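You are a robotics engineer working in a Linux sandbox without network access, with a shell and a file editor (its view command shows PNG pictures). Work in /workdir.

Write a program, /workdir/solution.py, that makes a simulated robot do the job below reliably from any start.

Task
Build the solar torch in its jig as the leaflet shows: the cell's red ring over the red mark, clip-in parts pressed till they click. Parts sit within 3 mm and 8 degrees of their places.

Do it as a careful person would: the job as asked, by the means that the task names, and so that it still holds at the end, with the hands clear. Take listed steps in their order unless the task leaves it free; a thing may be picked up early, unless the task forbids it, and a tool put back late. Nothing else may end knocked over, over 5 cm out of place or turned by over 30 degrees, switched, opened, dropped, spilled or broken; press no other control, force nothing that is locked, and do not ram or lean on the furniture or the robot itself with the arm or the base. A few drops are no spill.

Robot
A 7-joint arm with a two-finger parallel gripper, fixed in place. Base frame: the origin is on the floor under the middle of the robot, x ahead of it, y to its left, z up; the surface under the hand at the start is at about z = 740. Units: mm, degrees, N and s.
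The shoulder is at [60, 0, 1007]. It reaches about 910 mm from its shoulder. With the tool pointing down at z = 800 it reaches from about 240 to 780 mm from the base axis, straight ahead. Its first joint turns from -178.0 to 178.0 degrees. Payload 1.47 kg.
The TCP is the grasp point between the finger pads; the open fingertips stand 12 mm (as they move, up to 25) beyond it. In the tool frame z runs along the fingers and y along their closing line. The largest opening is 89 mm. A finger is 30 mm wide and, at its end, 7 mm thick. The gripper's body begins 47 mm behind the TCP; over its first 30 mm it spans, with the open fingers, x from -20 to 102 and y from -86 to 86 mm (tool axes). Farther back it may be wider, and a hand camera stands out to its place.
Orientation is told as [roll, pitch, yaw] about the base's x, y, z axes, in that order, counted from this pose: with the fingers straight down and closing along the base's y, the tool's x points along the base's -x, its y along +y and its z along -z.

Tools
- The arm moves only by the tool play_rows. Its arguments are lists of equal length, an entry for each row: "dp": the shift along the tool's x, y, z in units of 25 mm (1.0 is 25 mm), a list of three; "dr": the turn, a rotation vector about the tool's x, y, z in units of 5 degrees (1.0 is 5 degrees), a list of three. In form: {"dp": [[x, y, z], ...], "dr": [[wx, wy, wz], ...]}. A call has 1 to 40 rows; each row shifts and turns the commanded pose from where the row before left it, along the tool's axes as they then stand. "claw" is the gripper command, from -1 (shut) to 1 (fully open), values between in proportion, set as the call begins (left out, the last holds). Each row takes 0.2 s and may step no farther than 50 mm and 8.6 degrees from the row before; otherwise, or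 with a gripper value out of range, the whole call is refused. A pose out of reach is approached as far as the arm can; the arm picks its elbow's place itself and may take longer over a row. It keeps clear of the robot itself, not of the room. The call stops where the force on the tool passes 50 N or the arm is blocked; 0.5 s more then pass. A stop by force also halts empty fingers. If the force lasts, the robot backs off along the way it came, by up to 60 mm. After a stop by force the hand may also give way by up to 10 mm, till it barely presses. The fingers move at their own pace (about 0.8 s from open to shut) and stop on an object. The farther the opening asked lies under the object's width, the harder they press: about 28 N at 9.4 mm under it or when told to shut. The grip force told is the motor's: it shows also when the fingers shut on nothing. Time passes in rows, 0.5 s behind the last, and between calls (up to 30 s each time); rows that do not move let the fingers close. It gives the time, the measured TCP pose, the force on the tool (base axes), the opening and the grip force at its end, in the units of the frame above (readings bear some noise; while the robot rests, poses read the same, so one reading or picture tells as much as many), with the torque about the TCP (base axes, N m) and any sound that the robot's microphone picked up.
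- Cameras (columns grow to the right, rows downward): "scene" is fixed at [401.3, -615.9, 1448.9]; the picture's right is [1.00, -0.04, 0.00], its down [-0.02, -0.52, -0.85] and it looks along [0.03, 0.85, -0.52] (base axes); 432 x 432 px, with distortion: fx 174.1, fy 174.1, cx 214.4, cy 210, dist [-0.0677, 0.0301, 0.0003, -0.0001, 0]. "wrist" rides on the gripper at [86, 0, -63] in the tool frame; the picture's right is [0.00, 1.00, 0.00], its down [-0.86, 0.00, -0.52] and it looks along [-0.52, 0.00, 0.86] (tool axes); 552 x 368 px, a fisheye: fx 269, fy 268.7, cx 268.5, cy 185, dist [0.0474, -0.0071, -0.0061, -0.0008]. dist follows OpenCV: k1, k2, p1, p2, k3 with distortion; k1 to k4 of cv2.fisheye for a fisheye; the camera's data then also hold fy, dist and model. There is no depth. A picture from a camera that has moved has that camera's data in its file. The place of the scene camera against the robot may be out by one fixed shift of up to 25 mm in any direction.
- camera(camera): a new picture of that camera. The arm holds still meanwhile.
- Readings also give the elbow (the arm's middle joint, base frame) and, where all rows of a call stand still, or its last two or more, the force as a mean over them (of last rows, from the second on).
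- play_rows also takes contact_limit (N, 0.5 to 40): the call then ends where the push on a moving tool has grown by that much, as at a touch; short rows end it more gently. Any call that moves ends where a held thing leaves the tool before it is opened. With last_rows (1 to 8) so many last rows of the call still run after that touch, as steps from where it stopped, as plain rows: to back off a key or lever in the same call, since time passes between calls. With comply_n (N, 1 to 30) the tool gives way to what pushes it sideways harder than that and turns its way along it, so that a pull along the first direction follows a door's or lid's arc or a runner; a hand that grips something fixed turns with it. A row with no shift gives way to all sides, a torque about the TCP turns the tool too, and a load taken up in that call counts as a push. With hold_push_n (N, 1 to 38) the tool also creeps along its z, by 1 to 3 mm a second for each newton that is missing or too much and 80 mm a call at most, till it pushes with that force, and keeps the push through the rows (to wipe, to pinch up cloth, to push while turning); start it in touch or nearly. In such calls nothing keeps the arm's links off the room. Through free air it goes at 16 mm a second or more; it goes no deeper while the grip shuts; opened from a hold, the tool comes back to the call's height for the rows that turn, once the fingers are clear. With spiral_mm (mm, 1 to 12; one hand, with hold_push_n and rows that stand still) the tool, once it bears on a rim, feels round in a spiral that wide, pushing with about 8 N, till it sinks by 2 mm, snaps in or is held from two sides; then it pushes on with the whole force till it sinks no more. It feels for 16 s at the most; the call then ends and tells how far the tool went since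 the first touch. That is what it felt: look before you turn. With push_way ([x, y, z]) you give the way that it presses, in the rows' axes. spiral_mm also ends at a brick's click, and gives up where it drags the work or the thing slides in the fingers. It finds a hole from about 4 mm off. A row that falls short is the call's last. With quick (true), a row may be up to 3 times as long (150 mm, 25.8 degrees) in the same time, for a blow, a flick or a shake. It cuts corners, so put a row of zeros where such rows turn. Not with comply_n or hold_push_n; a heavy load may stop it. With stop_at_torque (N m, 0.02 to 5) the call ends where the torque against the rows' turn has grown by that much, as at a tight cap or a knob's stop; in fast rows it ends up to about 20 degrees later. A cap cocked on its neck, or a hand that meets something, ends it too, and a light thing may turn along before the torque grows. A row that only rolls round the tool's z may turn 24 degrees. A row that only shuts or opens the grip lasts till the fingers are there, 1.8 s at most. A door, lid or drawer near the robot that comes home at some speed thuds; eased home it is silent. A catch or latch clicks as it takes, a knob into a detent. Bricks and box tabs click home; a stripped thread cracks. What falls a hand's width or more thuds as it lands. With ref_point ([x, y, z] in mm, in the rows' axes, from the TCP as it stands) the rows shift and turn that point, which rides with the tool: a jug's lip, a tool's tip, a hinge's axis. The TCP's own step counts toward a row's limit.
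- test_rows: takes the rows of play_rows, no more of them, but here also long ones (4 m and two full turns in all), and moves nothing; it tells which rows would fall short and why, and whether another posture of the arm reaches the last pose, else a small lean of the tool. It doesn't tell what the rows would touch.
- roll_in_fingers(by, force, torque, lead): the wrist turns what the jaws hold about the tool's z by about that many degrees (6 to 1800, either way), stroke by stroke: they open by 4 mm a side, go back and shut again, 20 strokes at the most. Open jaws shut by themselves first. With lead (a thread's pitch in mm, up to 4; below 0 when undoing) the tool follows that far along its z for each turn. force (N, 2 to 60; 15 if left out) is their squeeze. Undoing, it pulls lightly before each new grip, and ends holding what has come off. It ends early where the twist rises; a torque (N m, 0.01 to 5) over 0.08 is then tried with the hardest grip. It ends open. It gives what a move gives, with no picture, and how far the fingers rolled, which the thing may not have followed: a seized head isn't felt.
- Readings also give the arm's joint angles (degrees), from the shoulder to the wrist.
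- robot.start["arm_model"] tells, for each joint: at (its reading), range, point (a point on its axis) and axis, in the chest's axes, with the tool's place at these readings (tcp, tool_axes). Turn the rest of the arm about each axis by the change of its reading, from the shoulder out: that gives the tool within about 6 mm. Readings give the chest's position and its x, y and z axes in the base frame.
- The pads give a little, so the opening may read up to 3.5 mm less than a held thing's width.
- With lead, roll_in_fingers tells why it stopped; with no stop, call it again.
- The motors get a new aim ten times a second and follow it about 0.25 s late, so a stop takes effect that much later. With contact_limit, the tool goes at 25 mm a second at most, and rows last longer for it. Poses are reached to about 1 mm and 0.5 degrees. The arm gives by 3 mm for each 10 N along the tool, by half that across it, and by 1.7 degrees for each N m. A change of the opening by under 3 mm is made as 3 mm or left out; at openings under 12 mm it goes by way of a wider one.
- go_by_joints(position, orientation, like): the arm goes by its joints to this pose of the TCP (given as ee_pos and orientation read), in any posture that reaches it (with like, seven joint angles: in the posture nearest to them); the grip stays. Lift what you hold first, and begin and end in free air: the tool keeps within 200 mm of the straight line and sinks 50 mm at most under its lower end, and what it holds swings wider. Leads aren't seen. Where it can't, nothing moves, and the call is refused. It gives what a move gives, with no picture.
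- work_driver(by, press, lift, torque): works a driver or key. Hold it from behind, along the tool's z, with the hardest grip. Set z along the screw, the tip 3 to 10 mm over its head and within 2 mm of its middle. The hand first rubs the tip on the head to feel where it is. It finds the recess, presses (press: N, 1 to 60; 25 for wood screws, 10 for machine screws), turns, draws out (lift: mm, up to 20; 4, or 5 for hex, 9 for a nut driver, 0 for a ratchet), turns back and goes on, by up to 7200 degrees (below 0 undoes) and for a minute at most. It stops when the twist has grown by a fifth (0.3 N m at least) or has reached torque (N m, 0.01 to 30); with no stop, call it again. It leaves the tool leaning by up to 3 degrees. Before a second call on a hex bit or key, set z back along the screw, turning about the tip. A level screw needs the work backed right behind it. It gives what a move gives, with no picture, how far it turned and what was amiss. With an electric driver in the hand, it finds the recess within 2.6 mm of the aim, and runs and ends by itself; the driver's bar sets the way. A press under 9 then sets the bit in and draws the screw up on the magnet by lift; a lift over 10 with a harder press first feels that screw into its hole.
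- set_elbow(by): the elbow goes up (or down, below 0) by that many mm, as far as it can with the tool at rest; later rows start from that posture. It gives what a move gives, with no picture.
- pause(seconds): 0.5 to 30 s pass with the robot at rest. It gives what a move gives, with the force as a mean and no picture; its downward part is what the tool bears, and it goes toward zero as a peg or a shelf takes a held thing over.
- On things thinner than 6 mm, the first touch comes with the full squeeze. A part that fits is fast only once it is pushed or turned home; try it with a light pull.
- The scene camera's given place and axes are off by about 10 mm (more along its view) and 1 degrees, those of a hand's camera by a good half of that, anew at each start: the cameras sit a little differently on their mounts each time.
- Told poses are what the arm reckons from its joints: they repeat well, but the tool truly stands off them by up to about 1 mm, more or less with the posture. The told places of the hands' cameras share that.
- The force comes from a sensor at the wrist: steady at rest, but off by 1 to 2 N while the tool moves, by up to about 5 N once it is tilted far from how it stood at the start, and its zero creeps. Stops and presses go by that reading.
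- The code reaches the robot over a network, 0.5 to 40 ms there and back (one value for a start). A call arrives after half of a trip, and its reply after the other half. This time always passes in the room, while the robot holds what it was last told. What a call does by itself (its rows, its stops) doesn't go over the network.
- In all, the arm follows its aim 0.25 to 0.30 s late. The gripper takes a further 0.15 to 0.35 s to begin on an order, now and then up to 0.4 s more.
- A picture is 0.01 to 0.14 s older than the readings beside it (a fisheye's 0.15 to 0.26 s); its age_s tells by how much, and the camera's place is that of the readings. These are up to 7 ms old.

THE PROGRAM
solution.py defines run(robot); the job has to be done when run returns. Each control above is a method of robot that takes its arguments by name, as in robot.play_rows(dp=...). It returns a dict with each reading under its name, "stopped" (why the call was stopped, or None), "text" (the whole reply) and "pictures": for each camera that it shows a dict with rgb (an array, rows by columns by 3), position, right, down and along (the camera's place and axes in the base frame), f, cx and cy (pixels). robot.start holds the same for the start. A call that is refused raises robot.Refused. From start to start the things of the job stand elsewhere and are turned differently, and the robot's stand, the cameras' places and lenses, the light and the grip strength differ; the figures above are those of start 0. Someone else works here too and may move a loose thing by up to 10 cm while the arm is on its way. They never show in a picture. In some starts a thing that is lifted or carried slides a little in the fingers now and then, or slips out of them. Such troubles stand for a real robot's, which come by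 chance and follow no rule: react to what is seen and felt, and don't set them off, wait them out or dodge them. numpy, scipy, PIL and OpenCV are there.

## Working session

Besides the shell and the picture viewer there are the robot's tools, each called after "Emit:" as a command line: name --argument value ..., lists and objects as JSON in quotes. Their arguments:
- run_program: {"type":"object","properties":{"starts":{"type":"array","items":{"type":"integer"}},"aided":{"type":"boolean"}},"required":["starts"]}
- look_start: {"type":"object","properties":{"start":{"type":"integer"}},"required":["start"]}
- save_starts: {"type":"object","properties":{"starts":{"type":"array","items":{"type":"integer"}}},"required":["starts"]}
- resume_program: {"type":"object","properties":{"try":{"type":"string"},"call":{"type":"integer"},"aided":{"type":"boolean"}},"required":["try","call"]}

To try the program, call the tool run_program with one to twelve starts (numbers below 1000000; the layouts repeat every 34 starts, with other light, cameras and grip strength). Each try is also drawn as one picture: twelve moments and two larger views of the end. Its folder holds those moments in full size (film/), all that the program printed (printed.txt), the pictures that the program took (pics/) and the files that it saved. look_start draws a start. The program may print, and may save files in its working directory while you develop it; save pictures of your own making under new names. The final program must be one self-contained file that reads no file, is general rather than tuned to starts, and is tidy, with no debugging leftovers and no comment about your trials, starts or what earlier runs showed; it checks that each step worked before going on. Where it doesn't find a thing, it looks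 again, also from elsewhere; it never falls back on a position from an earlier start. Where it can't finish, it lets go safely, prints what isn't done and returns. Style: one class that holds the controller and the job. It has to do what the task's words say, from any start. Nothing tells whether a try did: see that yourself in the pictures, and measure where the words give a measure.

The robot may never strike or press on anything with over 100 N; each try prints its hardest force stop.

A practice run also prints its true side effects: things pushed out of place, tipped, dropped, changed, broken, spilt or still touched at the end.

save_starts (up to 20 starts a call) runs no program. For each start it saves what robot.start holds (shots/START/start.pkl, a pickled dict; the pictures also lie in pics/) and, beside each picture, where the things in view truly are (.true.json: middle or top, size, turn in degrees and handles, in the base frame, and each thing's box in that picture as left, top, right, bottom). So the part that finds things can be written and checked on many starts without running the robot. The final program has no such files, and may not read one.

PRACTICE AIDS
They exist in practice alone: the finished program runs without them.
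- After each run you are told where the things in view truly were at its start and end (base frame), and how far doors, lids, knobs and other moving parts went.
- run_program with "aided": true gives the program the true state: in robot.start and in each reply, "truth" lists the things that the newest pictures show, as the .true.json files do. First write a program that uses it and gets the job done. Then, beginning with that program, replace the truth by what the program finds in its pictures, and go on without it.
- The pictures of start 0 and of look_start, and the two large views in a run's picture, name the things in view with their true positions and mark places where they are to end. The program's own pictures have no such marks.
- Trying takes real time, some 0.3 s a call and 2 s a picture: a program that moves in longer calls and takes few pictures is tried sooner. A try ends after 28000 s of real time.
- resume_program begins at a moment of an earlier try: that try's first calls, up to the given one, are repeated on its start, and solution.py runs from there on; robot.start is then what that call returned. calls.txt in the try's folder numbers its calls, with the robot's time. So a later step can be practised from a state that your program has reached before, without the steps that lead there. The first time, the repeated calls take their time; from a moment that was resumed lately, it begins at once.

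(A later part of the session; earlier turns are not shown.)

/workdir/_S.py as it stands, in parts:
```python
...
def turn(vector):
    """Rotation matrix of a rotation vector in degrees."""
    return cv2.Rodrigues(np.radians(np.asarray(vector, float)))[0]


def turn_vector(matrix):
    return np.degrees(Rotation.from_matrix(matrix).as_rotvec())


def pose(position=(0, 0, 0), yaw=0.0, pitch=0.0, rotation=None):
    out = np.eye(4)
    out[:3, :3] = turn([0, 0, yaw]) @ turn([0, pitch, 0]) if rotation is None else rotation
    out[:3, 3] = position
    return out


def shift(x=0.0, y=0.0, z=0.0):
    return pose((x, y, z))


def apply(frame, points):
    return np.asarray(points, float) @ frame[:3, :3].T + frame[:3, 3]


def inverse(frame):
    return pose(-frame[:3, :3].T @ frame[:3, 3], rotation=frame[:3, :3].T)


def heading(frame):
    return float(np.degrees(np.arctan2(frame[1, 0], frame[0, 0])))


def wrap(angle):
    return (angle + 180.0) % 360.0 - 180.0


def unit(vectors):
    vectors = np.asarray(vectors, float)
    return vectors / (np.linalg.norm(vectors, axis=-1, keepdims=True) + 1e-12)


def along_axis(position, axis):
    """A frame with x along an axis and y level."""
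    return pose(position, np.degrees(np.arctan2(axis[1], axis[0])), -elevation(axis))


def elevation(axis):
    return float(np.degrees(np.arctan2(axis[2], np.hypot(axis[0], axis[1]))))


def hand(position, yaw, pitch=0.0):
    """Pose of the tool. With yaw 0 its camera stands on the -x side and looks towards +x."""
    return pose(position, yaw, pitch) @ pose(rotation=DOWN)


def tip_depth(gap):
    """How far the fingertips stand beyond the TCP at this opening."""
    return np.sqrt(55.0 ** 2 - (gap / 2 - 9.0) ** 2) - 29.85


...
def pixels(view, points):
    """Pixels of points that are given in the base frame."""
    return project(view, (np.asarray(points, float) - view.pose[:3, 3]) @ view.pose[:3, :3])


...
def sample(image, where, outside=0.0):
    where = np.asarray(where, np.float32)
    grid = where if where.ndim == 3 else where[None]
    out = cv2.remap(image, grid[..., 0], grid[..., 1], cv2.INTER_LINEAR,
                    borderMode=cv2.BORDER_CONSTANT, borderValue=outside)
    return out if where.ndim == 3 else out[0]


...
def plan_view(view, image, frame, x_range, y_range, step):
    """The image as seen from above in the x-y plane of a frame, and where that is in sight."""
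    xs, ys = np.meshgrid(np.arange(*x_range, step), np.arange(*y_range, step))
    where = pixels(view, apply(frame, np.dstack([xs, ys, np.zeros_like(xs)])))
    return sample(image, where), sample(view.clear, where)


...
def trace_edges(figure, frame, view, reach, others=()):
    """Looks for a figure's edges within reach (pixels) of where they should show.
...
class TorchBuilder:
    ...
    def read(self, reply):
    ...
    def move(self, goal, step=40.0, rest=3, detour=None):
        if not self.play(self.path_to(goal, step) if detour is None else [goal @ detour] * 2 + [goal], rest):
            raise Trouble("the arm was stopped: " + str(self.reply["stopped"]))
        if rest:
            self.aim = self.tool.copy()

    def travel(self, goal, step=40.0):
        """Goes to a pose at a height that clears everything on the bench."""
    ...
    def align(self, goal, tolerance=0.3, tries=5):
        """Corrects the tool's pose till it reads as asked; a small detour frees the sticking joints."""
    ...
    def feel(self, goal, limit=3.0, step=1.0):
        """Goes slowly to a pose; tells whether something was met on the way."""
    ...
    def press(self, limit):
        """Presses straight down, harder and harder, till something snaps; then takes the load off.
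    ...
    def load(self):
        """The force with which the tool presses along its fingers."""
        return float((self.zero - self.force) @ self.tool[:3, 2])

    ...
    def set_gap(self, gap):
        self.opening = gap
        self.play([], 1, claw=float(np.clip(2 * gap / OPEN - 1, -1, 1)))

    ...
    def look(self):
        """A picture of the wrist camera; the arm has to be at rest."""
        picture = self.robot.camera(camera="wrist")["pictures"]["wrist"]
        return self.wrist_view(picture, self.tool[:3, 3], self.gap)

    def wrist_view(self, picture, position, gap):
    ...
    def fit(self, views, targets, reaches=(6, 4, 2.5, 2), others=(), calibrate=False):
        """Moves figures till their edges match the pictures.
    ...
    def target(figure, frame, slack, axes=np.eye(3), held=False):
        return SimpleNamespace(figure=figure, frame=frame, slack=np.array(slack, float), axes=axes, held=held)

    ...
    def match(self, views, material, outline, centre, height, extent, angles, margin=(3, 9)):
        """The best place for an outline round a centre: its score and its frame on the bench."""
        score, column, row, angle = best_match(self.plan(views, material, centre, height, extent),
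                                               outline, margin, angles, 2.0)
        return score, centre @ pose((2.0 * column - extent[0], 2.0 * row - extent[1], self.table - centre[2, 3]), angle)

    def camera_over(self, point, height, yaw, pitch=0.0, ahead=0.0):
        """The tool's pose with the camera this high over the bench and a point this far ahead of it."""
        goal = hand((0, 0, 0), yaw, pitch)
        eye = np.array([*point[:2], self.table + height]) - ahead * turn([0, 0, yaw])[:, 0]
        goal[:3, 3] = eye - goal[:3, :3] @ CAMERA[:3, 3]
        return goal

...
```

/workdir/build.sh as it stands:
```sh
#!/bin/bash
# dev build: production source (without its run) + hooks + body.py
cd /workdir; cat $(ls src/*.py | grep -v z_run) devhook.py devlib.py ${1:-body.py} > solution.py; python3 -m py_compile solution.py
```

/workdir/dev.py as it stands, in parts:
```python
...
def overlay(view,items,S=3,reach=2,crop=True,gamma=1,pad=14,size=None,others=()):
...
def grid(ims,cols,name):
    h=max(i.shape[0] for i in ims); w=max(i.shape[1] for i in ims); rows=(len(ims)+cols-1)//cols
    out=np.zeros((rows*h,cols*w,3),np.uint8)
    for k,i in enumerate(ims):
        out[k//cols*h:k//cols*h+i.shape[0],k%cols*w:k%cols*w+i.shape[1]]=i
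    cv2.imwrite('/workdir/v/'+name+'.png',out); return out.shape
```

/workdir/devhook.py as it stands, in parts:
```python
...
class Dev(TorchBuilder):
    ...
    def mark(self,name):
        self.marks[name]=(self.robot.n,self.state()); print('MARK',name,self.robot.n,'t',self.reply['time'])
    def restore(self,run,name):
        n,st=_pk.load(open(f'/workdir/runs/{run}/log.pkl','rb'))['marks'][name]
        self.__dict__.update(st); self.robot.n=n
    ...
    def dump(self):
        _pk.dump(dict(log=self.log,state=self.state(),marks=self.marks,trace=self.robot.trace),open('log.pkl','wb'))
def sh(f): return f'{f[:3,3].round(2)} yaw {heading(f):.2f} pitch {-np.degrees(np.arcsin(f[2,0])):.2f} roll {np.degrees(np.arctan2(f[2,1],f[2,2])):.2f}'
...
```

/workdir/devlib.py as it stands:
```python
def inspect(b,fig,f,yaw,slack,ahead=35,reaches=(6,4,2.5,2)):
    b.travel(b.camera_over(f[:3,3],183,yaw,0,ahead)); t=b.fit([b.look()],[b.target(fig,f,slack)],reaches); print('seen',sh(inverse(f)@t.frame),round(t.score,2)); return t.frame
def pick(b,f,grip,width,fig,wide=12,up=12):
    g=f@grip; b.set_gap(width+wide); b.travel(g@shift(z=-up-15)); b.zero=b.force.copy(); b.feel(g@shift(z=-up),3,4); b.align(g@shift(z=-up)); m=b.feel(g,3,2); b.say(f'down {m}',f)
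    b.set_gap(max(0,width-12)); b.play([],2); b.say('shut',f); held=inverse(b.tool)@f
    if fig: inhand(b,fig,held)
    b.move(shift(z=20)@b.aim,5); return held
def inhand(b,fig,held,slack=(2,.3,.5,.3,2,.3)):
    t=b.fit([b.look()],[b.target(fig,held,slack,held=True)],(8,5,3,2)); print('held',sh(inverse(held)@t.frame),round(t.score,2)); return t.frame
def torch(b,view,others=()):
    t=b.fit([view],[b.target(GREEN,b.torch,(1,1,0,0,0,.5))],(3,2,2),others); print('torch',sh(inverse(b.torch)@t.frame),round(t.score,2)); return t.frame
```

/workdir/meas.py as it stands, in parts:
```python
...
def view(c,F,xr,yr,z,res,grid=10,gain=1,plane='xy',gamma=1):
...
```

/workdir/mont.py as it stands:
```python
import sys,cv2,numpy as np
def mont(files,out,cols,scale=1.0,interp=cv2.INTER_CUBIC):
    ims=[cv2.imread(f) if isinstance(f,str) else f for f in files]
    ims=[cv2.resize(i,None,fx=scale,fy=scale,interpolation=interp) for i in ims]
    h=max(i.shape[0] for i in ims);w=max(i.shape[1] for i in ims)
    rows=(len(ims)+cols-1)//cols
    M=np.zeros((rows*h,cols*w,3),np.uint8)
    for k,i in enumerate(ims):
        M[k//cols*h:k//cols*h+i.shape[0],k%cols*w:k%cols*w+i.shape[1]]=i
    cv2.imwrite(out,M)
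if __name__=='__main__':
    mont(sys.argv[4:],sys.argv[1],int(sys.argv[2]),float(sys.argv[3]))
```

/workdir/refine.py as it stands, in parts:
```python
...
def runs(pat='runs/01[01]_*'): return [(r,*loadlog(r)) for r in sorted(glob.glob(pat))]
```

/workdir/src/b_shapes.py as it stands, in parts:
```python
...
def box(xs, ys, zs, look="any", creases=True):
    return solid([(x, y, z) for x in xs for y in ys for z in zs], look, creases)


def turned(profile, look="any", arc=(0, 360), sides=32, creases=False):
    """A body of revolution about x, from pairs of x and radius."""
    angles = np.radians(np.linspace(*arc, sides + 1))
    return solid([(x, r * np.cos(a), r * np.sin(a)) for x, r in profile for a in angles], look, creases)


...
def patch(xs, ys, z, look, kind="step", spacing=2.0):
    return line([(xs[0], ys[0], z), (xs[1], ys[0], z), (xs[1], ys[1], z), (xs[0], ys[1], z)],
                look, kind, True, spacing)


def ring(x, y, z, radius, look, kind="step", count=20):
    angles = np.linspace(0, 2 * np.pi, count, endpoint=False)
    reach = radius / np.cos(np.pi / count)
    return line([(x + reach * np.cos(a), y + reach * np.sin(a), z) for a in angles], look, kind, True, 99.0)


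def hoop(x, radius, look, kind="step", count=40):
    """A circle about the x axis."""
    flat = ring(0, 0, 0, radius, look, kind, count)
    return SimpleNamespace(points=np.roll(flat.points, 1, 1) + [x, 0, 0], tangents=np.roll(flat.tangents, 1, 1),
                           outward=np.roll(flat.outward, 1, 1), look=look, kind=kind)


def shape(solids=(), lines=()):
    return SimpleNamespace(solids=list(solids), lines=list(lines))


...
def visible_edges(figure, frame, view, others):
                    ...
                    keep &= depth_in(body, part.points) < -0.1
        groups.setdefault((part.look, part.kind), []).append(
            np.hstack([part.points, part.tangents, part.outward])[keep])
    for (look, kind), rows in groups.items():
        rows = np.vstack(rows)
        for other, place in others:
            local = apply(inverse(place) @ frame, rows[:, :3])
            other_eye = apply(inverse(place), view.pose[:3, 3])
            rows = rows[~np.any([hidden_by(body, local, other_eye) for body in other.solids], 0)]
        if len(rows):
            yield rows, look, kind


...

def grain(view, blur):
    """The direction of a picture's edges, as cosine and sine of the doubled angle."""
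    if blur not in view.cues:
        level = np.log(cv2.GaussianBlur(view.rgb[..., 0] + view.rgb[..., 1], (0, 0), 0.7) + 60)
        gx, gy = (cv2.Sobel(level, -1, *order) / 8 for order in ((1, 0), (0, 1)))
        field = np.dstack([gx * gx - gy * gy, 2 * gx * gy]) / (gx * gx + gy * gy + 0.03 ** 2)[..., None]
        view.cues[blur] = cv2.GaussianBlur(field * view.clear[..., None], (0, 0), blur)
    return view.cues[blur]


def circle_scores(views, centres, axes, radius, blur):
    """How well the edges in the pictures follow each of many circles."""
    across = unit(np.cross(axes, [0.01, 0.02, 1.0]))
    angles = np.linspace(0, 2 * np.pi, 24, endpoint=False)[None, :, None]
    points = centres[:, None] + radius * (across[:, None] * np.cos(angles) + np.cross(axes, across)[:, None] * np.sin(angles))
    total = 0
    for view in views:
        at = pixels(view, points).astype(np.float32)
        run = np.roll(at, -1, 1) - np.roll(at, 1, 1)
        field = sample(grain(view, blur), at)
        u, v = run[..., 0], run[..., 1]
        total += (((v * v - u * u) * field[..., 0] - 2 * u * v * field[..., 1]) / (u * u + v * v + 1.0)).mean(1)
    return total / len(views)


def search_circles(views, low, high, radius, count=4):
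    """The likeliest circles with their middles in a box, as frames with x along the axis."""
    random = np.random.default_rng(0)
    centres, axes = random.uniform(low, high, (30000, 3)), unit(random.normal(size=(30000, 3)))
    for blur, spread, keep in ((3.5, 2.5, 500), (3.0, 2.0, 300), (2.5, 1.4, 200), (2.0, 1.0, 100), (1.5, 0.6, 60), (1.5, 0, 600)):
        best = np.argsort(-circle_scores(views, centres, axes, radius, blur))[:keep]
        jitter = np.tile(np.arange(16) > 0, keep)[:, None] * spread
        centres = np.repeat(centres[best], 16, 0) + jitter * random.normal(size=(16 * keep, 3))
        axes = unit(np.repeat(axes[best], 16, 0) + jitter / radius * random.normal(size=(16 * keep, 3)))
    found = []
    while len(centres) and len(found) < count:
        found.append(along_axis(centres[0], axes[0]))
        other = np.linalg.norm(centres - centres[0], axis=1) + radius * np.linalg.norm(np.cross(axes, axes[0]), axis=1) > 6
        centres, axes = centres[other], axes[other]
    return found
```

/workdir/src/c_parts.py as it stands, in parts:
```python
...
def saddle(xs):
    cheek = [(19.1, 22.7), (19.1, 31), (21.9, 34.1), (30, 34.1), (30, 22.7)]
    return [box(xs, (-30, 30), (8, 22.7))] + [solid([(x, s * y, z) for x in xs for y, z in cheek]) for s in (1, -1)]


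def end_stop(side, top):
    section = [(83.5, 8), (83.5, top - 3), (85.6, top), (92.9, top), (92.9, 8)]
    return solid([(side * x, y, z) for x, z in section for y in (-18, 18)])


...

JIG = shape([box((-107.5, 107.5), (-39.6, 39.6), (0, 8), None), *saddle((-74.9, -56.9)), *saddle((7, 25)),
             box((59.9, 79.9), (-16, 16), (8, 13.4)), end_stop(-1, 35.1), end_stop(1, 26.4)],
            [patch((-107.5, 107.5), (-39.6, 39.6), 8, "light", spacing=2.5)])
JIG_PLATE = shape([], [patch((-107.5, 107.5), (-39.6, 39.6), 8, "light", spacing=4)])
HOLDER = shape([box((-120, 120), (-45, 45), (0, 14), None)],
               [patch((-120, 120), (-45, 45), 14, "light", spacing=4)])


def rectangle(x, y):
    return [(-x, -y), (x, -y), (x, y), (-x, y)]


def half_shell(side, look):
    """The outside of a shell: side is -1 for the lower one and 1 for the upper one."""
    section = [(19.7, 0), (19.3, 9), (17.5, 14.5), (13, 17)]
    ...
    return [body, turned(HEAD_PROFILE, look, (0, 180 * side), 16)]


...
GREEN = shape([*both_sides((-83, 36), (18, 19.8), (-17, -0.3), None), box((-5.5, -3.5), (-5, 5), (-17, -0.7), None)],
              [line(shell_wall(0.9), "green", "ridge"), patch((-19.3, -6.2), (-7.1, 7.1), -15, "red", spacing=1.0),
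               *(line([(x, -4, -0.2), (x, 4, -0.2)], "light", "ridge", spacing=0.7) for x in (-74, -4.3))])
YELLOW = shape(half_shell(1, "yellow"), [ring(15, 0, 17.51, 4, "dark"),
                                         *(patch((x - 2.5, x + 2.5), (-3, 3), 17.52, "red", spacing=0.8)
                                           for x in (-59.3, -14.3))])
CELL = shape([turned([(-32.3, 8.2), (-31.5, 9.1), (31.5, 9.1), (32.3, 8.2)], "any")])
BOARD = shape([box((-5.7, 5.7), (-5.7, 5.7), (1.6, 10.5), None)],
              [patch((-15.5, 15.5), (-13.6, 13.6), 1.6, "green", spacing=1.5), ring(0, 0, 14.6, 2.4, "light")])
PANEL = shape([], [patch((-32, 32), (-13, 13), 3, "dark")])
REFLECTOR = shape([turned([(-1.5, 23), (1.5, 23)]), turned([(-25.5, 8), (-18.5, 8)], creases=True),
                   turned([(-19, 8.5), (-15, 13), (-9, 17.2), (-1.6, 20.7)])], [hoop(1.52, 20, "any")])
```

View /workdir/v/a.png

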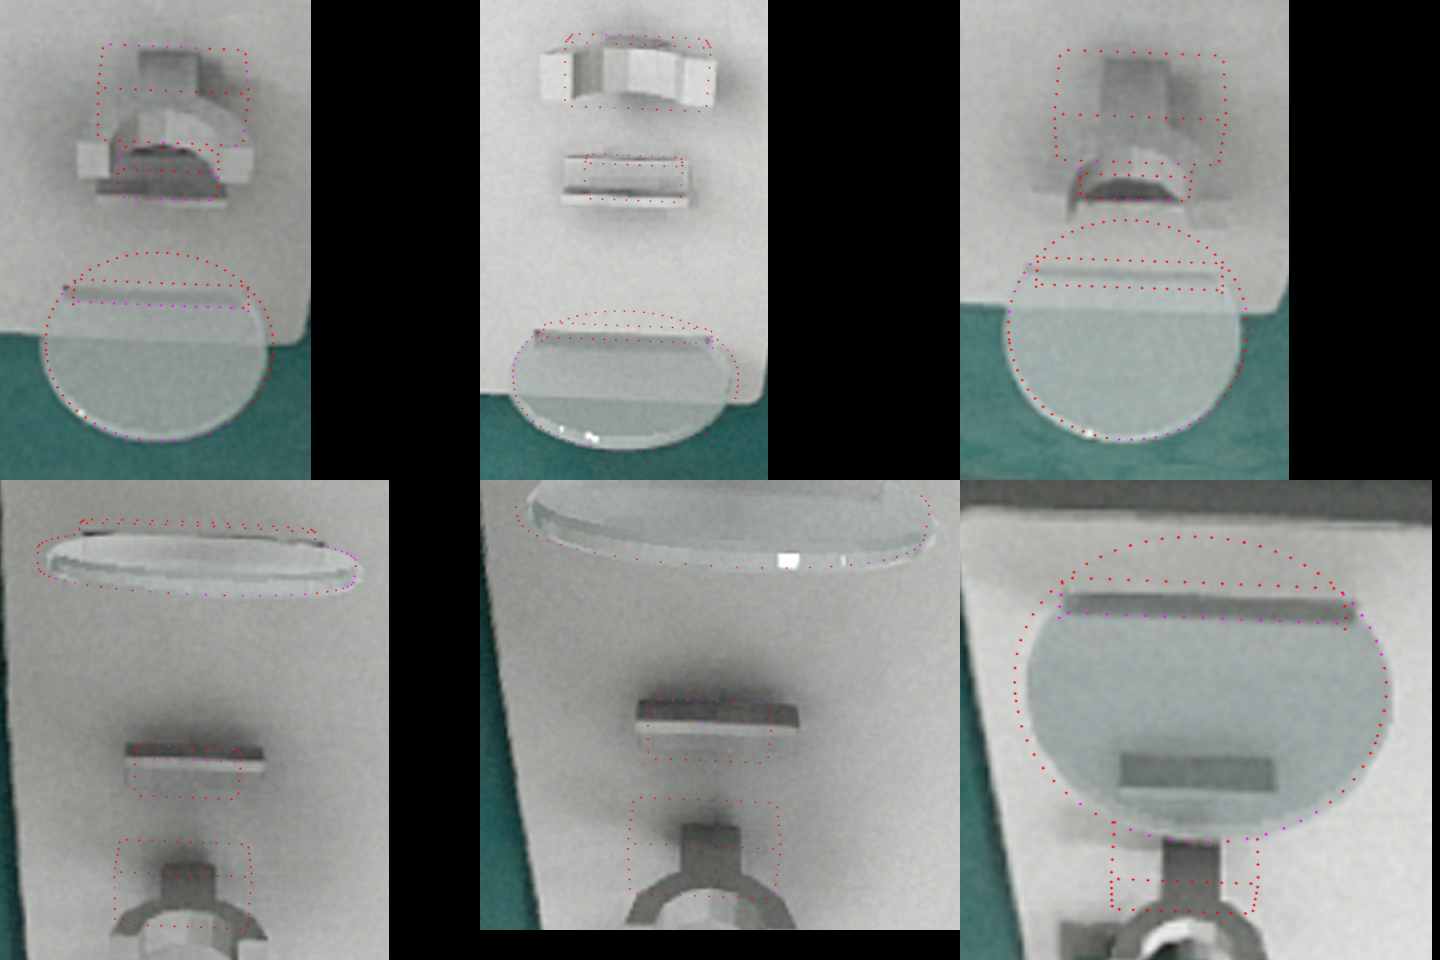

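```bash
cd /workdir && python3 - <<'EOF'
s=open('src/b_shapes.py').read()
s=s.replace('''def shape(solids=(), lines=()):
    return SimpleNamespace(solids=list(solids), lines=list(lines))''','''def shape(solids=(), lines=(), bulk=None):
    """A figure: bodies that show and hide edges, lines drawn on them, and the room that it takes."""
    return SimpleNamespace(solids=list(solids), lines=list(lines), bulk=list(solids if bulk is None else bulk))''')
s=s.replace('''def shape(solids=(), lines=(), bulk=None):
    """A figure: bodies that show and hide edges, lines drawn on them, and the room that it takes."""
''','''def shape(solids=(), lines=(), bulk=None):
    """A figure: bodies that show and hide edges, lines drawn on them, and the room that it takes."""
    solids = list(solids)
''').replace('solids=list(solids), lines','solids=solids, lines')
a=s.index('def grain'); b=s.index('def circle_scores')
s=s[:a]+'''def unexplained(view, things):
    """The edges in a picture that no known thing accounts for, as cosine and sine of their doubled angle."""
    known = np.zeros(view.clear.shape, np.uint8)
    for figure, frame in things:
        for body in figure.bulk:
            if np.ptp(body.corners, axis=0)[:2].min() > 70:
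                for at in pixels(view, apply(frame, body.points)).clip(-999, 999).astype(int):
                    cv2.circle(known, at.tolist(), 1, 1, -1)
            else:
                corners = pixels(view, apply(frame, body.corners)).clip(-999, 999).astype(np.int32)
                cv2.fillConvexPoly(known, cv2.convexHull(corners), 1)
    level = np.log(cv2.GaussianBlur(view.rgb[..., 0] + view.rgb[..., 1], (0, 0), 0.8) + 60)
    gx, gy = (cv2.Sobel(level, -1, *order) / 8 for order in ((1, 0), (0, 1)))
    weight = view.clear * (1 - cv2.dilate(known, np.ones((7, 7)))) / (gx * gx + gy * gy + 0.035 ** 2)
    return np.dstack([gx * gx - gy * gy, 2 * gx * gy]) * weight[..., None]


'''+s[b:]
s=s.replace('def circle_scores(views, centres, axes, radius, blur):','def circle_scores(views, fields, centres, axes, radius):').replace('''    for view in views:
        at = pixels(view, points).astype''','''    for view, field in zip(views, fields):
        at = pixels(view, points).astype''').replace('field = sample(grain(view, blur), at)','field = sample(field, at)')
a=s.index('def search_circles')
s=s[:a]+'''def search_circles(views, fields, low, high, radius, count=10):
    """The likeliest circles with their middles in a box, as frames with x along the axis."""
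    random = np.random.default_rng(0)
    centres, axes = random.uniform(low, high, (30000, 3)), unit(random.normal(size=(30000, 3)))
    for blur, spread, keep, cell in ((3.5, 2.5, 1500, 3), (3.0, 2.0, 1000, 3), (2.5, 1.5, 600, 4), (2.0, 1.0, 300, 4),
                                     (1.5, 0.6, 150, 5), (1.5, 0, count, 8)):
        blurred = [cv2.GaussianBlur(field, (0, 0), blur) for field in fields]
        order = np.argsort(-circle_scores(views, blurred, centres, axes, radius))
        niche = np.round(np.hstack([centres, radius * axes * np.sign(axes[:, 2:])]) / cell)[order]
        best = order[np.sort(np.unique(niche, axis=0, return_index=True)[1])[:keep]]
        jitter = np.tile(np.arange(16) > 0, len(best))[:, None] * spread
        centres = np.repeat(centres[best], 16, 0) + jitter * random.normal(size=(len(jitter), 3))
        axes = unit(np.repeat(axes[best], 16, 0) + jitter / radius * random.normal(size=(len(jitter), 3)))
    return [along_axis(centre, axis) for centre, axis in zip(centres[::16], axes[::16])]
'''
open('src/b_shapes.py','w').write(s)
s=open('src/c_parts.py').read()
a=s.index('JIG = shape'); b=s.index('def rectangle')
s=s[:a]+'''JIG = shape([box((-107.5, 107.5), (-39.6, 39.6), (0, 8), None), *saddle((-74.9, -56.9)), *saddle((7, 25)),
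             box((59.9, 79.9), (-16, 16), (8, 13.4)), end_stop(-1, 35.1), end_stop(1, 26.4),
             *(box((x - 3, x + 3), (y - 3, y + 3), (8, 9), None) for x in (-100, 100) for y in (-32, 32))],
            [patch((-107.5, 107.5), (-39.6, 39.6), 8, "light", spacing=2.5)])
JIG_PLATE = shape([], [patch((-107.5, 107.5), (-39.6, 39.6), 8, "light", spacing=4)])
HOLDER = shape([], [patch((-120, 120), (-45, 45), 14, "light", spacing=4)],
               [box((-120, 120), (-45, 45), (0, 14)), box((41, 50), (2, 26), (14, 38)), box((62, 69), (4, 24), (14, 20))])


'''+s[b:]
s=s.replace('''for x in (-74, -4.3))])''','''for x in (-74, -4.3))],
              half_shell(-1, None))''')
s=s.replace('''ring(0, 0, 14.6, 2.4, "light")])''','''ring(0, 0, 14.6, 2.4, "light")],
              [box((-15.5, 15.5), (-13.5, 13.5), (0, 1.6)), box((-6, 6), (-6, 6), (1.6, 14.6))])''')
s=s.replace('''3, "dark")])''','''3, "dark")], [box((-32, 32), (-13, 13), (0, 3))])
LENS = shape([turned([(-1.5, 23), (1.5, 23)])])
BUTTON = shape([turned([(-5, 6.5), (4.3, 6.5), (5, 5.8)], "orange", sides=20)])''')
s=s.replace('turned([(-1.5, 23), (1.5, 23)]), turned([(-25.5','turned([(-1.3, 22.3), (-0.6, 23), (0.6, 23), (1.3, 22.3)]), turned([(-25.5').replace('hoop(1.52, 20','hoop(1.32, 20')
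open('src/c_parts.py','w').write(s)
EOF
cat >> dev.py <<'EOF'
def truth_things(b,vs):
    T=b.truth; ov=vs[9:12]
    sc,f=b.match(ov,'grey',rectangle(120,45),b.jig@shift(y=150),14,(260,160),range(-15,16,3))
    H=b.fit(ov,[b.target(HOLDER,f,(8,8,0,0,0,4))],(8,5,3,2)).frame
    g,y=T['green torch shell'],T['yellow torch shell']
    return [(JIG,b.jig),(HOLDER,H),(CELL,H@shift(-75,-24,18)),(BOARD,H@shift(-5,20,22)),(PANEL,H@shift(-75,22,22)),(LENS,H@shift(104,14,26)),
      (GREEN,pose((*g['centre'][:2],b.table+22.5),g['yaw'],-4.2)),(YELLOW,pose((*y['centre'][:2],b.table),y['yaw']))]
EOF
cat > t1.py <<'EOF'
from refine import *
import time
R=runs(); items=[]; ims=[]; maps=[]
for r,b,vs in R:
    c=np.array(b.truth['reflector cup']['centre']); V=[v for v in vs if v.tag=='reflector cup']; th=truth_things(b,vs)
    t0=time.time(); c0=c+[4,-5,0]
    C=search_circles(V,[unexplained(v,th) for v in V],[*(c0[:2]-22),b.table],[*(c0[:2]+22),b.table+42],21.5); t1=time.time()
    F=[b.fit(V,[b.target(REFLECTOR,f@pose(yaw=y),(3,3,3,0,8,8),f[:3,:3])],(3,2,2),th[:2]) for f in C for y in (0,180)]
    t=max(F,key=lambda t:t.score); f=t.frame
    print(r[-8:],np.argmax([x.score for x in F]),round(t.score,2),round(max([0]+[x.score for x in F if np.linalg.norm(apply(x.frame,(-22,0,0))-apply(f,(-22,0,0)))>5]),2),(apply(f,(-12,0,0))-c).round(1),round(wrap(heading(f)-b.truth['reflector cup']['yaw'])),'el',round(elevation(f[:3,0]),1),'z',round(f[2,3]-b.table,1),round(t1-t0,1),round(time.time()-t1,1))
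    items.append((b,V,f))
    if len(ims)<12: ims.append(overlay(V[1],[(REFLECTOR,f)],S=4,size=(260,260),pad=6))
    ov=vs[9:12]; fr=b.jig@shift(z=20)
    M=[plan_view(v,np.linalg.norm(unexplained(v,th),axis=2),fr,(-330,330),(-160,260),2.) for v in ov]
    m=sum(a*s for a,s in M)/(sum(s for a,s in M)+1e-3); im=cv2.cvtColor((m*400).clip(0,255).astype(np.uint8),cv2.COLOR_GRAY2BGR)
    l=apply(inverse(b.jig),c); cv2.circle(im,(int((l[0]+330)/2),int((l[1]+160)/2)),20,(0,0,255)); maps.append(im[::-1])
pickle.dump(items,open('v/items3.pk','wb')); grid(ims,6,'a'); grid(maps[:12],4,'b')
EOF
python3 t1.py
```

```text
Traceback (most recent call last):
  File "/workdir/t1.py", line 8, in <module>
    F=[b.fit(V,[b.target(REFLECTOR,f@pose(yaw=y),(3,3,3,0,8,8),f[:3,:3])],(3,2,2),th[:2]) for f in C for y in (0,180)]
       ~~~~~^^^^^^^^^^^^^^^^^^^^^^^^^^^^^^^^^^^^^^^^^^^^^^^^^^^^^^^^^^^^^^^^^^^^^^^^^^^^^
  File "/workdir/_S.py", line 665, in fit
    traces.append((k, view, trace_edges(target.figure, frame, view, reach,
                            ~~~~~~~~~~~^^^^^^^^^^^^^^^^^^^^^^^^^^^^^^^^^^^
  File "/workdir/_S.py", line 332, in trace_edges
    for rows, look, kind in visible_edges(figure, frame, view, others):
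                            ~~~~~~~~~~~~~^^^^^^^^^^^^^^^^^^^^^^^^^^^^^
  File "/workdir/_S.py", line 318, in visible_edges
    local = apply(inverse(place) @ frame, rows[:, :3])
  File "/workdir/_S.py", line 50, in apply
    return np.asarray(points, float) @ frame[:3, :3].T + frame[:3, 3]
           ~~~~~~~~~~~~~~~~~~~~~~~~~~^~~~~~~~~~~~~~~~~
ValueError: matmul: Input operand 1 has a mismatch in its core dimension 0, with gufunc signature (n?,k),(k,m?)->(n?,m?) (size 3 is different from 9)
```

View /workdir/v/b.png

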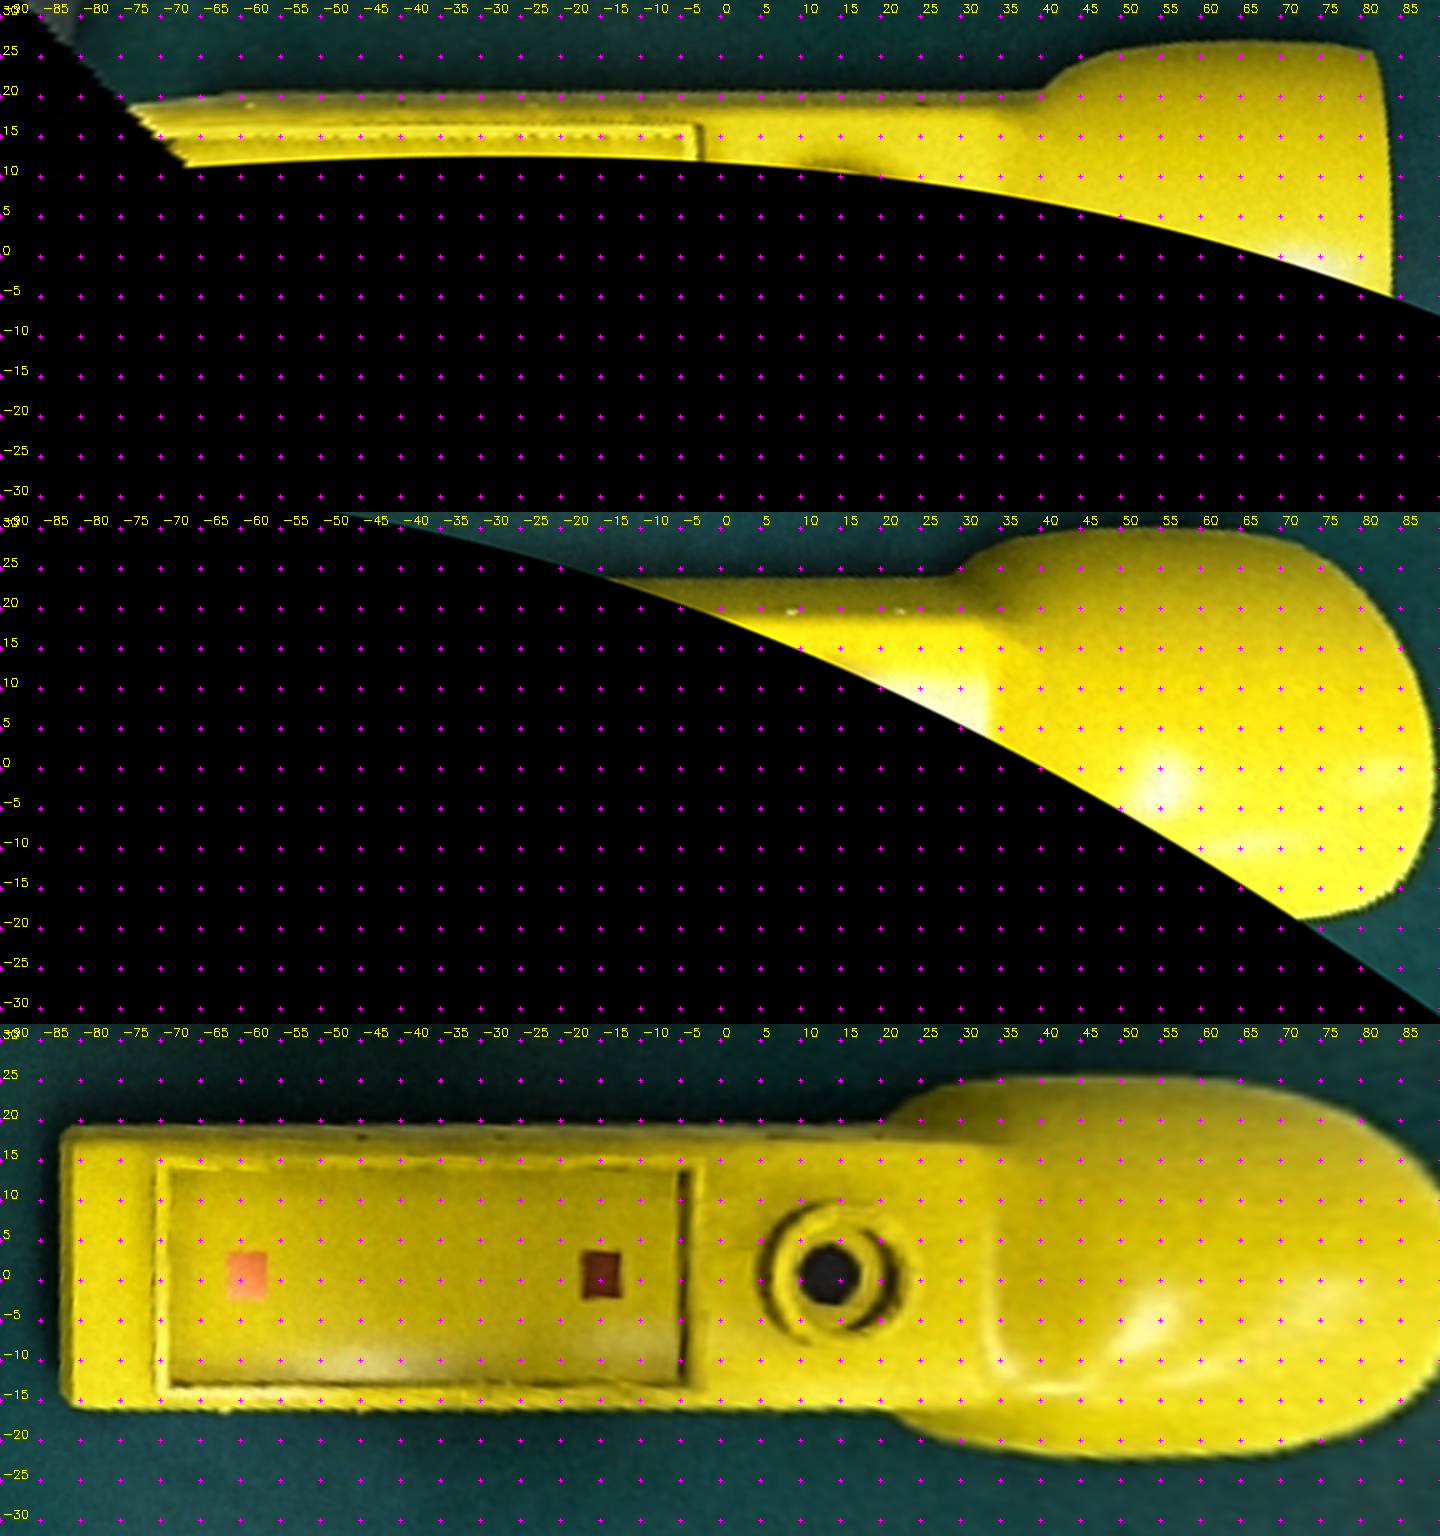

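```bash
cd /workdir && sed -i 's/for body in other.solids\], 0)/for body in other.bulk], 0)/' src/b_shapes.py && rm v/b.png && python3 t1.py && python3 -c "
import cv2,numpy as np
a=cv2.imread('v/a.png');b=cv2.imread('v/b.png');a=cv2.resize(a,(b.shape[1],a.shape[0]*b.shape[1]//a.shape[1]));cv2.imwrite('v/b.png',np.vstack([a,b]))"
```

```text
0_start0 19 0.42 0.33 [-2.   1.3 -7.1] -2 el 1.6 z 15.6 0.6 0.6
0_start1 1 0.71 0.36 [-0.5  0.7 -0.2] 0 el 33.4 z 19.4 0.5 0.6
_start33 0 0.7 0.41 [-0.3  0.3  0.8] 0 el 32.7 z 20.0 0.5 0.6
_start14 13 0.42 0.38 [ 3.7  0.2 -6.1] -1 el 35.0 z 21.4 0.5 0.6
_start18 7 0.6 0.42 [-0.4 -0.5 -0.3] 0 el 32.5 z 27.0 0.5 0.6
_start19 2 0.71 0.41 [-0.4 -0.4  0. ] 0 el 32.8 z 19.5 0.6 0.6
1_start2 1 0.53 0.39 [-0.  -0.2 -0.1] 3 el 29.7 z 26.8 0.5 0.6
_start22 16 0.47 0.41 [  2.   -0.6 -28.1] 0 el 71.2 z 0.1 0.5 0.6
_start25 5 0.45 0.35 [ 1.2  0.  -0.7] -3 el 30.9 z 26.7 0.6 0.6
_start26 14 0.6 0.33 [0.7 1.2 0. ] -1 el 15.9 z 22.3 0.6 0.6
_start27 8 0.54 0.38 [-0.6 -0.8  1.2] 0 el 5.0 z 24.2 0.6 0.6
1_start3 11 0.62 0.3 [-0.3  0.2  0.5] 0 el 32.4 z 20.0 0.5 0.6
_start30 6 0.55 0.37 [ 0.1 -1.  -1.9] 1 el 32.1 z 25.1 0.6 0.5
1_start5 13 0.59 0.35 [-1.2 -1.1  2.5] 1 el 32.6 z 20.7 0.5 0.6
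1_start9 17 0.43 0.37 [ -7.8   0.9 -21.7] 134 el 69.1 z 10.3 0.6 0.5
```

View /workdir/v/b.png

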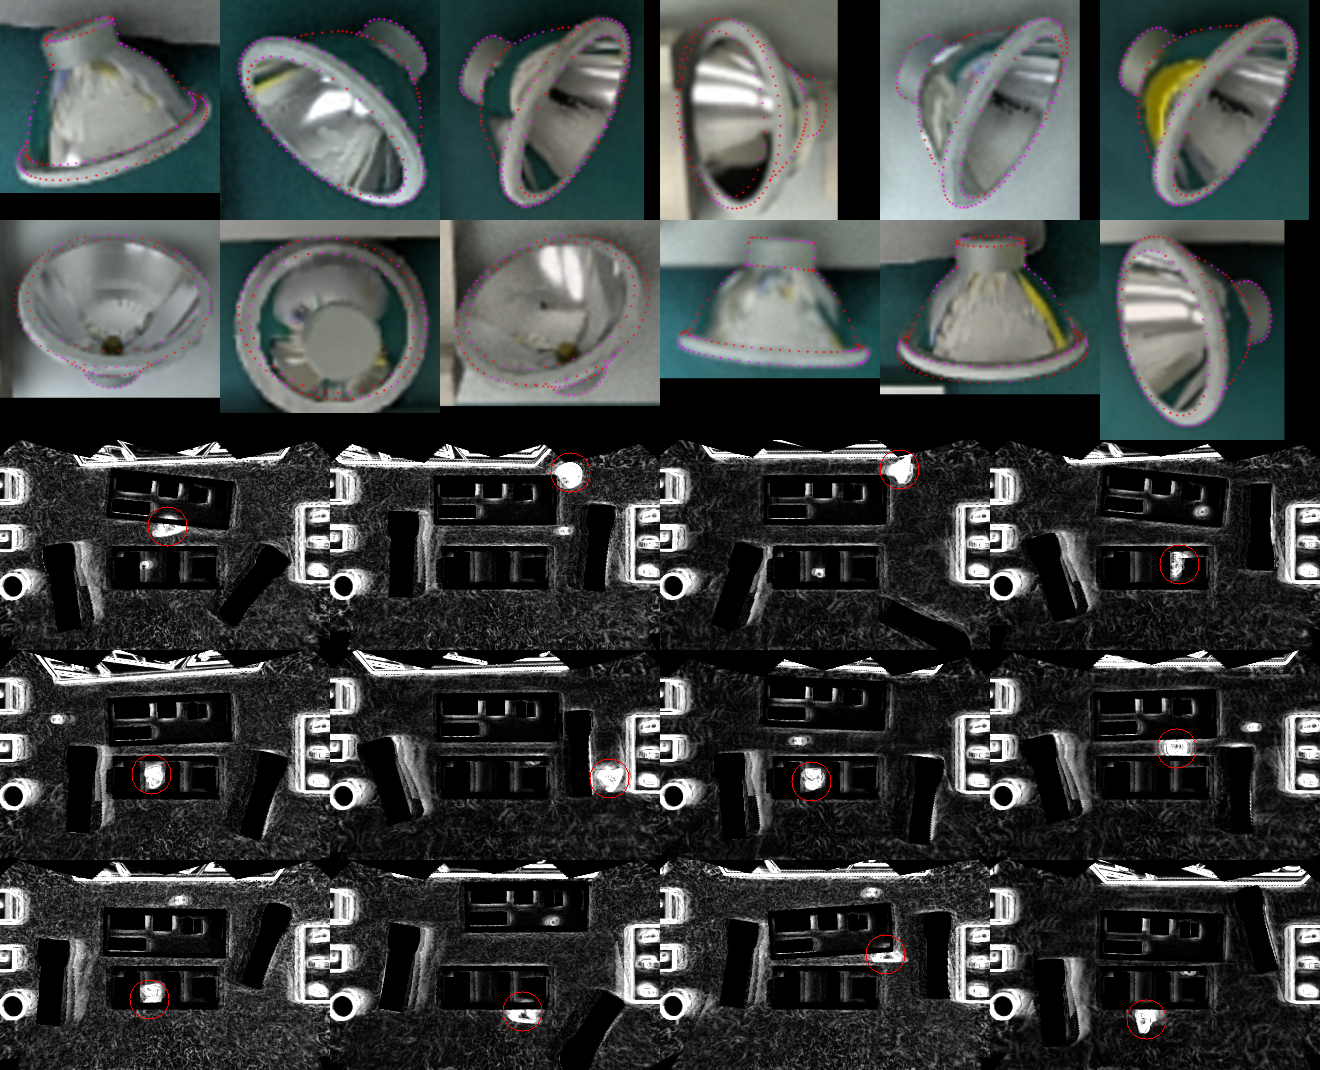

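```bash
cd /workdir && cat > t2.py <<'EOF'
from refine import *
from multiprocessing import Pool
R=runs(); it=pickle.load(open('v/items3.pk','rb')); D=[]
for (r,b,vs),(_,_,f) in zip(R,it):
    if r.split('start')[1] in('0','14','22','9'): continue
    V=[v for v in vs if np.linalg.norm(v.pose[:3,3]-f[:3,3])<235 and sample(v.clear,pixels(v,f[:3,3])[None])[0]>0]
    D.append((b,V,f,truth_things(b,vs)[:2]))
def model(p):
    ro,t,ri,n0,n1,nr,b0,b1,b2,b3,c=p
    return shape([turned([(-t,ro-c),(-t+c,ro),(t-c,ro),(t,ro-c)]),turned([(n0,nr),(n1,nr)],creases=True),turned([(n1,b0),(-14,b1),(-8,b2),(-t,b3)])],[hoop(t+.02,ri,'any')])
def cost(p):
    fig=model(p); tot=0
    for b,V,f,th in D:
        t=b.fit(V,[b.target(fig,f,(3,3,3,0,8,8),f[:3,:3])],(3,2),th); s=n=0
        for v in V:
            tr=trace_edges(fig,t.frame,v,2,th); m=((pixels(v,apply(t.frame,tr[:,:3]))-tr[:,3:5])*tr[:,5:7]).sum(1)
            s+=(tr[:,7]*np.exp(-m*m/.6)).sum(); n+=len(m)
        tot+=s/n
    return tot/len(D)
p=np.array([23,1.3,20,-25.5,-18.5,8,8.5,13.7,17.6,20.7,.7]); c0=cost(p); print(c0,[len(d[1]) for d in D],os.cpu_count())
with Pool(4) as P:
  for st in (.6,.5,.3,.2):
    for i in range(len(p)):
        Q=[p+np.eye(len(p))[i]*k*st for k in (-2,-1,1,2)]; Q=[q for q in Q if q[1]>q[10]+.05 and q[10]>.02]
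        if not Q: continue
        C=P.map(cost,Q)
        if max(C)>c0: c0=max(C); p=Q[int(np.argmax(C))]
    print(p.round(2),round(c0,3))
EOF
time OMP_NUM_THREADS=1 OPENBLAS_NUM_THREADS=1 python3 t2.py
```

```text
0.4931700686648199 [4, 3, 13, 4, 15, 13, 11, 10, 13, 12, 4] 2
[ 23.    1.3  19.4 -24.9 -18.5   8.    7.9  12.5  16.4  20.7   0.7] 0.591
[ 23.    1.3  19.4 -24.9 -18.5   8.    7.9  12.5  16.4  19.7   0.7] 0.591
[ 23.    1.3  19.4 -24.9 -18.8   8.    7.9  12.5  16.7  20.    0.4] 0.595
[ 22.8   1.3  19.4 -24.7 -18.6   8.    7.9  12.7  16.7  20.    0.2] 0.607
real	1m13.271s
user	2m17.474s
sys	0m1.309s
```

```bash
cd /workdir && python3 - <<'EOF'
s=open('src/c_parts.py').read()
s=s[:s.index('REFLECTOR =')]+'''REFLECTOR = shape([turned([(-1.3, 22.8), (1.3, 22.8)]), turned([(-24.8, 8), (-18.6, 8)], creases=True),
                   turned([(-18.6, 7.9), (-14, 12.7), (-8, 16.7), (-1.3, 20)])], [hoop(1.32, 19.4, "any")])
'''
open('src/c_parts.py','w').write(s)
s=open('devlib.py').read()
s=s.replace("held=inverse(b.tool)@f\n","held=inverse(b.tool)@f; held[:3,:3]=turn(turn_vector(held[:3,:3]@grip[:3,:3])*[0,1,0])@grip[:3,:3].T; held[1,3]=0\n")
s+='''def over(b,seat,held,fig,others,up=35):
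    g=seat@inverse(held); b.travel(shift(z=up)@g,25); h=inhand(b,fig,held); v=b.wrist_view(b.log[-1]['pic'],b.tool[:3,3],b.gap)
    return h,torch(b,v,others+[(fig,b.tool@held)])
def lower(b,seat,held,up,down=-1):
    g=seat@inverse(held); b.zero=b.force.copy(); b.feel(shift(z=up)@g,3,3); b.align(shift(z=up)@g); b.zero=b.force.copy()
    m=b.feel(shift(z=down)@g,3,1); print(b.robot.n,'lowered',m,sh(inverse(seat)@b.tool@held),(b.force-b.zero).round(1),b.reply.get('heard'))
def shove(b,frame,top,limit,gap=0,yaw=180):
    b.set_gap(gap); g=frame@hand((0,0,top+tip_depth(gap)),yaw); b.move(shift(z=10)@g,10); b.zero=b.force.copy(); b.feel(shift(z=-3)@g); h=b.tool[2,3]-g[2,3]
    s,z=b.press(limit); print(b.robot.n,'shove touch',round(h,2),'snap',s,b.snaps,'end',round(z-g[2,3],2),'drift',(b.tool[:2,3]-g[:2,3]).round(1)); b.move(shift(z=15)@b.tool,5)
'''
open('devlib.py','w').write(s)
EOF
cat > body.py <<'EOF'
def run(robot):
    b=Dev(robot)
    try:
        b.restore('016_start3','board'); y=heading(b.jig)
        oth=[(CELL,b.torch@shift(-39.7,0,-6)),(BOARD,b.torch@shift(15.3,0,-1.2))]
        b.torch=torch(b,b.look(),oth)
        t=b.truth['reflector cup']; f=pose(t['centre'],t['yaw'],-32)@shift(12); V=[]
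        for yw in (0,180):
            b.travel(b.camera_over(f[:3,3],183,t['yaw']+yw,0,80)); V.append(b.look())
        t=b.fit(V,[b.target(REFLECTOR,f,(3,3,3,0,8,8),f[:3,:3])],(5,3,2,2)); f=along_axis(t.frame[:3,3],t.frame[:3,0]); print(sh(f),t.score)
        grip=hand((0,0,-3.5+tip_depth(45.6)),180)
        held=pick(b,f,grip,45.6,REFLECTOR,14,25)
        seat=b.torch@shift(69,0,0)
        h,b.torch=over(b,seat,held,REFLECTOR,oth); seat=b.torch@shift(69,0,0); b.mark('refl_over')
        lower(b,seat,h,14); b.set_gap(56); b.move(shift(z=35)@b.tool,5)
        inspect(b,REFLECTOR,seat,y+180,(2,2,2,0,3,3),70)
        shove(b,seat,22.8,20); b.set_gap(60)
        inspect(b,REFLECTOR,seat,y+180,(2,2,2,0,3,3),70); oth.append((REFLECTOR,seat)); b.mark('reflector')
        f=inspect(b,LENS,b.holder@shift(104,14,26),heading(b.holder),(2,2,0,0,0,0),95)
        grip=hand((0,0,-3.5+tip_depth(46)),0)
        held=pick(b,f,grip,46,LENS,14,30)
        h,b.torch=over(b,b.torch@shift(75.7,0,0),held,LENS,oth,55); seat=b.torch@shift(75.7,0,0); b.mark('lens_over')
        lower(b,seat,held,14); b.set_gap(56); b.move(shift(z=35)@b.tool,5)
        inspect(b,LENS,seat,y+180,(2,2,2,0,3,3),70); b.mark('lens')
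    finally:
        b.dump()
EOF
./build.sh
```

```text
(no output)
```

Emit:
resume_program --try "016_start3" --call 188 --aided true

```text
start 3: the program ran to its end; ended at 415 s after 67 calls; force stops 0; side effects: none; picture: runs/017_start3/film.png
truly, at the start (base frame, mm): green torch shell middle [384.0, -478.0, 751.0], turned -86.0 degrees; switch board middle [169.0, -634.0, 769.0], turned 178.0 degrees; reflector cup middle [194.0, -448.0, 753.0], turned 4.0 degrees; torch cell middle [240.0, -591.0, 758.0], turned -2.0 degrees; yellow torch shell middle [-30.0, -625.0, 753.0], turned -75.0 degrees; narrow solar panel middle [238.0, -638.0, 764.0], turned 178.0 degrees; push button middle [109.0, -542.0, 753.0], turned -78.0 degrees; lantern globe middle [568.0, -472.0, 777.0], turned 180.0 degrees; mirror disc middle [486.0, -472.0, 748.0], turned -180.0 degrees
truly, at the end (base frame, mm): green torch shell middle [178.0, -506.0, 768.0], turned -180.0 degrees; switch board middle [163.0, -507.0, 786.0], turned -180.0 degrees; reflector cup middle [194.0, -448.0, 753.0], turned 4.0 degrees; torch lens middle [102.0, -506.0, 780.0], turned 180.0 degrees; torch cell middle [218.0, -506.0, 774.0], turned -180.0 degrees; yellow torch shell middle [-30.0, -625.0, 753.0], turned -75.0 degrees; narrow solar panel middle [239.0, -638.0, 764.0], turned 178.0 degrees; push button middle [109.0, -542.0, 753.0], turned -78.0 degrees; torch parts holder middle [164.0, -613.0, 759.0], turned 178.0 degrees; blue terminal block middle [-129.0, -502.0, 755.0], turned 180.0 degrees; relay middle [-130.0, -557.0, 761.0], turned 180.0 degrees; capacitor middle [-130.0, -612.0, 765.0], turned -180.0 degrees; torch leaflet middle [80.0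, -824.0, 873.0], turned 180.0 degrees; grey terminal block middle [-179.0, -557.0, 755.0], turned 180.0 degrees; component holder middle [-180.0, -557.0, 746.0], turned -180.0 degrees; capacitor middle [-180.0, -612.0, 765.0], turned 0.0 degrees
torch [0.15 0.54 0.  ] yaw 0.08 pitch -0.00 roll 0.00 0.92
[ 203.52 -447.29  760.02] yaw 4.07 pitch -31.66 roll 0.00 0.8271637315072687
200 down True [-0.27  0.27 41.97] yaw -179.8 lean [ 0.12 -0.14] F [0.2 0.1 0.3] gap 60.1
202 shut [-0.01  0.03 41.46] yaw -179.8 lean [ 0.12 -0.14] F [0.1 0.  0. ] gap 33.9
held [-0.35 -0.02 -0.07] yaw -0.00 pitch 0.20 roll 0.00 0.86
held [-0.65  0.03  0.05] yaw -0.00 pitch 0.34 roll 0.00 0.16
torch [ 0.13 -0.51  0.  ] yaw 0.00 pitch -0.00 roll 0.00 0.93
MARK refl_over 208 t 330.4
212 lowered False [-0.5  -0.03 -1.89] yaw 0.04 pitch 0.29 roll 0.10 [-0.  -0.  -0.1] None
seen [ 1.64 -0.23 -0.  ] yaw 0.15 pitch -2.74 roll -0.00 0.41
224 shove touch -2.89 snap False 0 end -16.58 drift [0.3 0. ]
seen [ 1.47 -0.21  0.03] yaw 0.08 pitch -2.46 roll -0.00 0.38
MARK reflector 229 t 366.0
seen [-0.39 -1.08  0.  ] yaw 0.00 pitch -0.00 roll 0.00 0.47
235 down False [ 0.19  0.05 19.82] yaw -0.1 lean [0.  0.1] F [0.  0.2 0.1] gap 59.7
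237 shut [ 0.09  0.15 19.82] yaw -0.1 lean [0.  0.1] F [0.  0.2 0. ] gap 45.2
held [ 0.29 -0.02  0.01] yaw 0.00 pitch 0.08 roll -0.00 0.5
held [ 1.13 -0.   -0.07] yaw -0.00 pitch -1.58 roll -0.00 0.9
torch [-0.53 -0.14  0.  ] yaw -0.08 pitch -0.00 roll 0.00 0.86
MARK lens_over 243 t 388.9
250 lowered True [-0.06  0.25  3.5 ] yaw -0.09 pitch 0.00 roll 0.10 [-0.1 -0.1  0.4] None
seen [ 0.86  0.13 -0.9 ] yaw 0.16 pitch 2.38 roll -0.00 0.83
MARK lens 255 t 414.8
```

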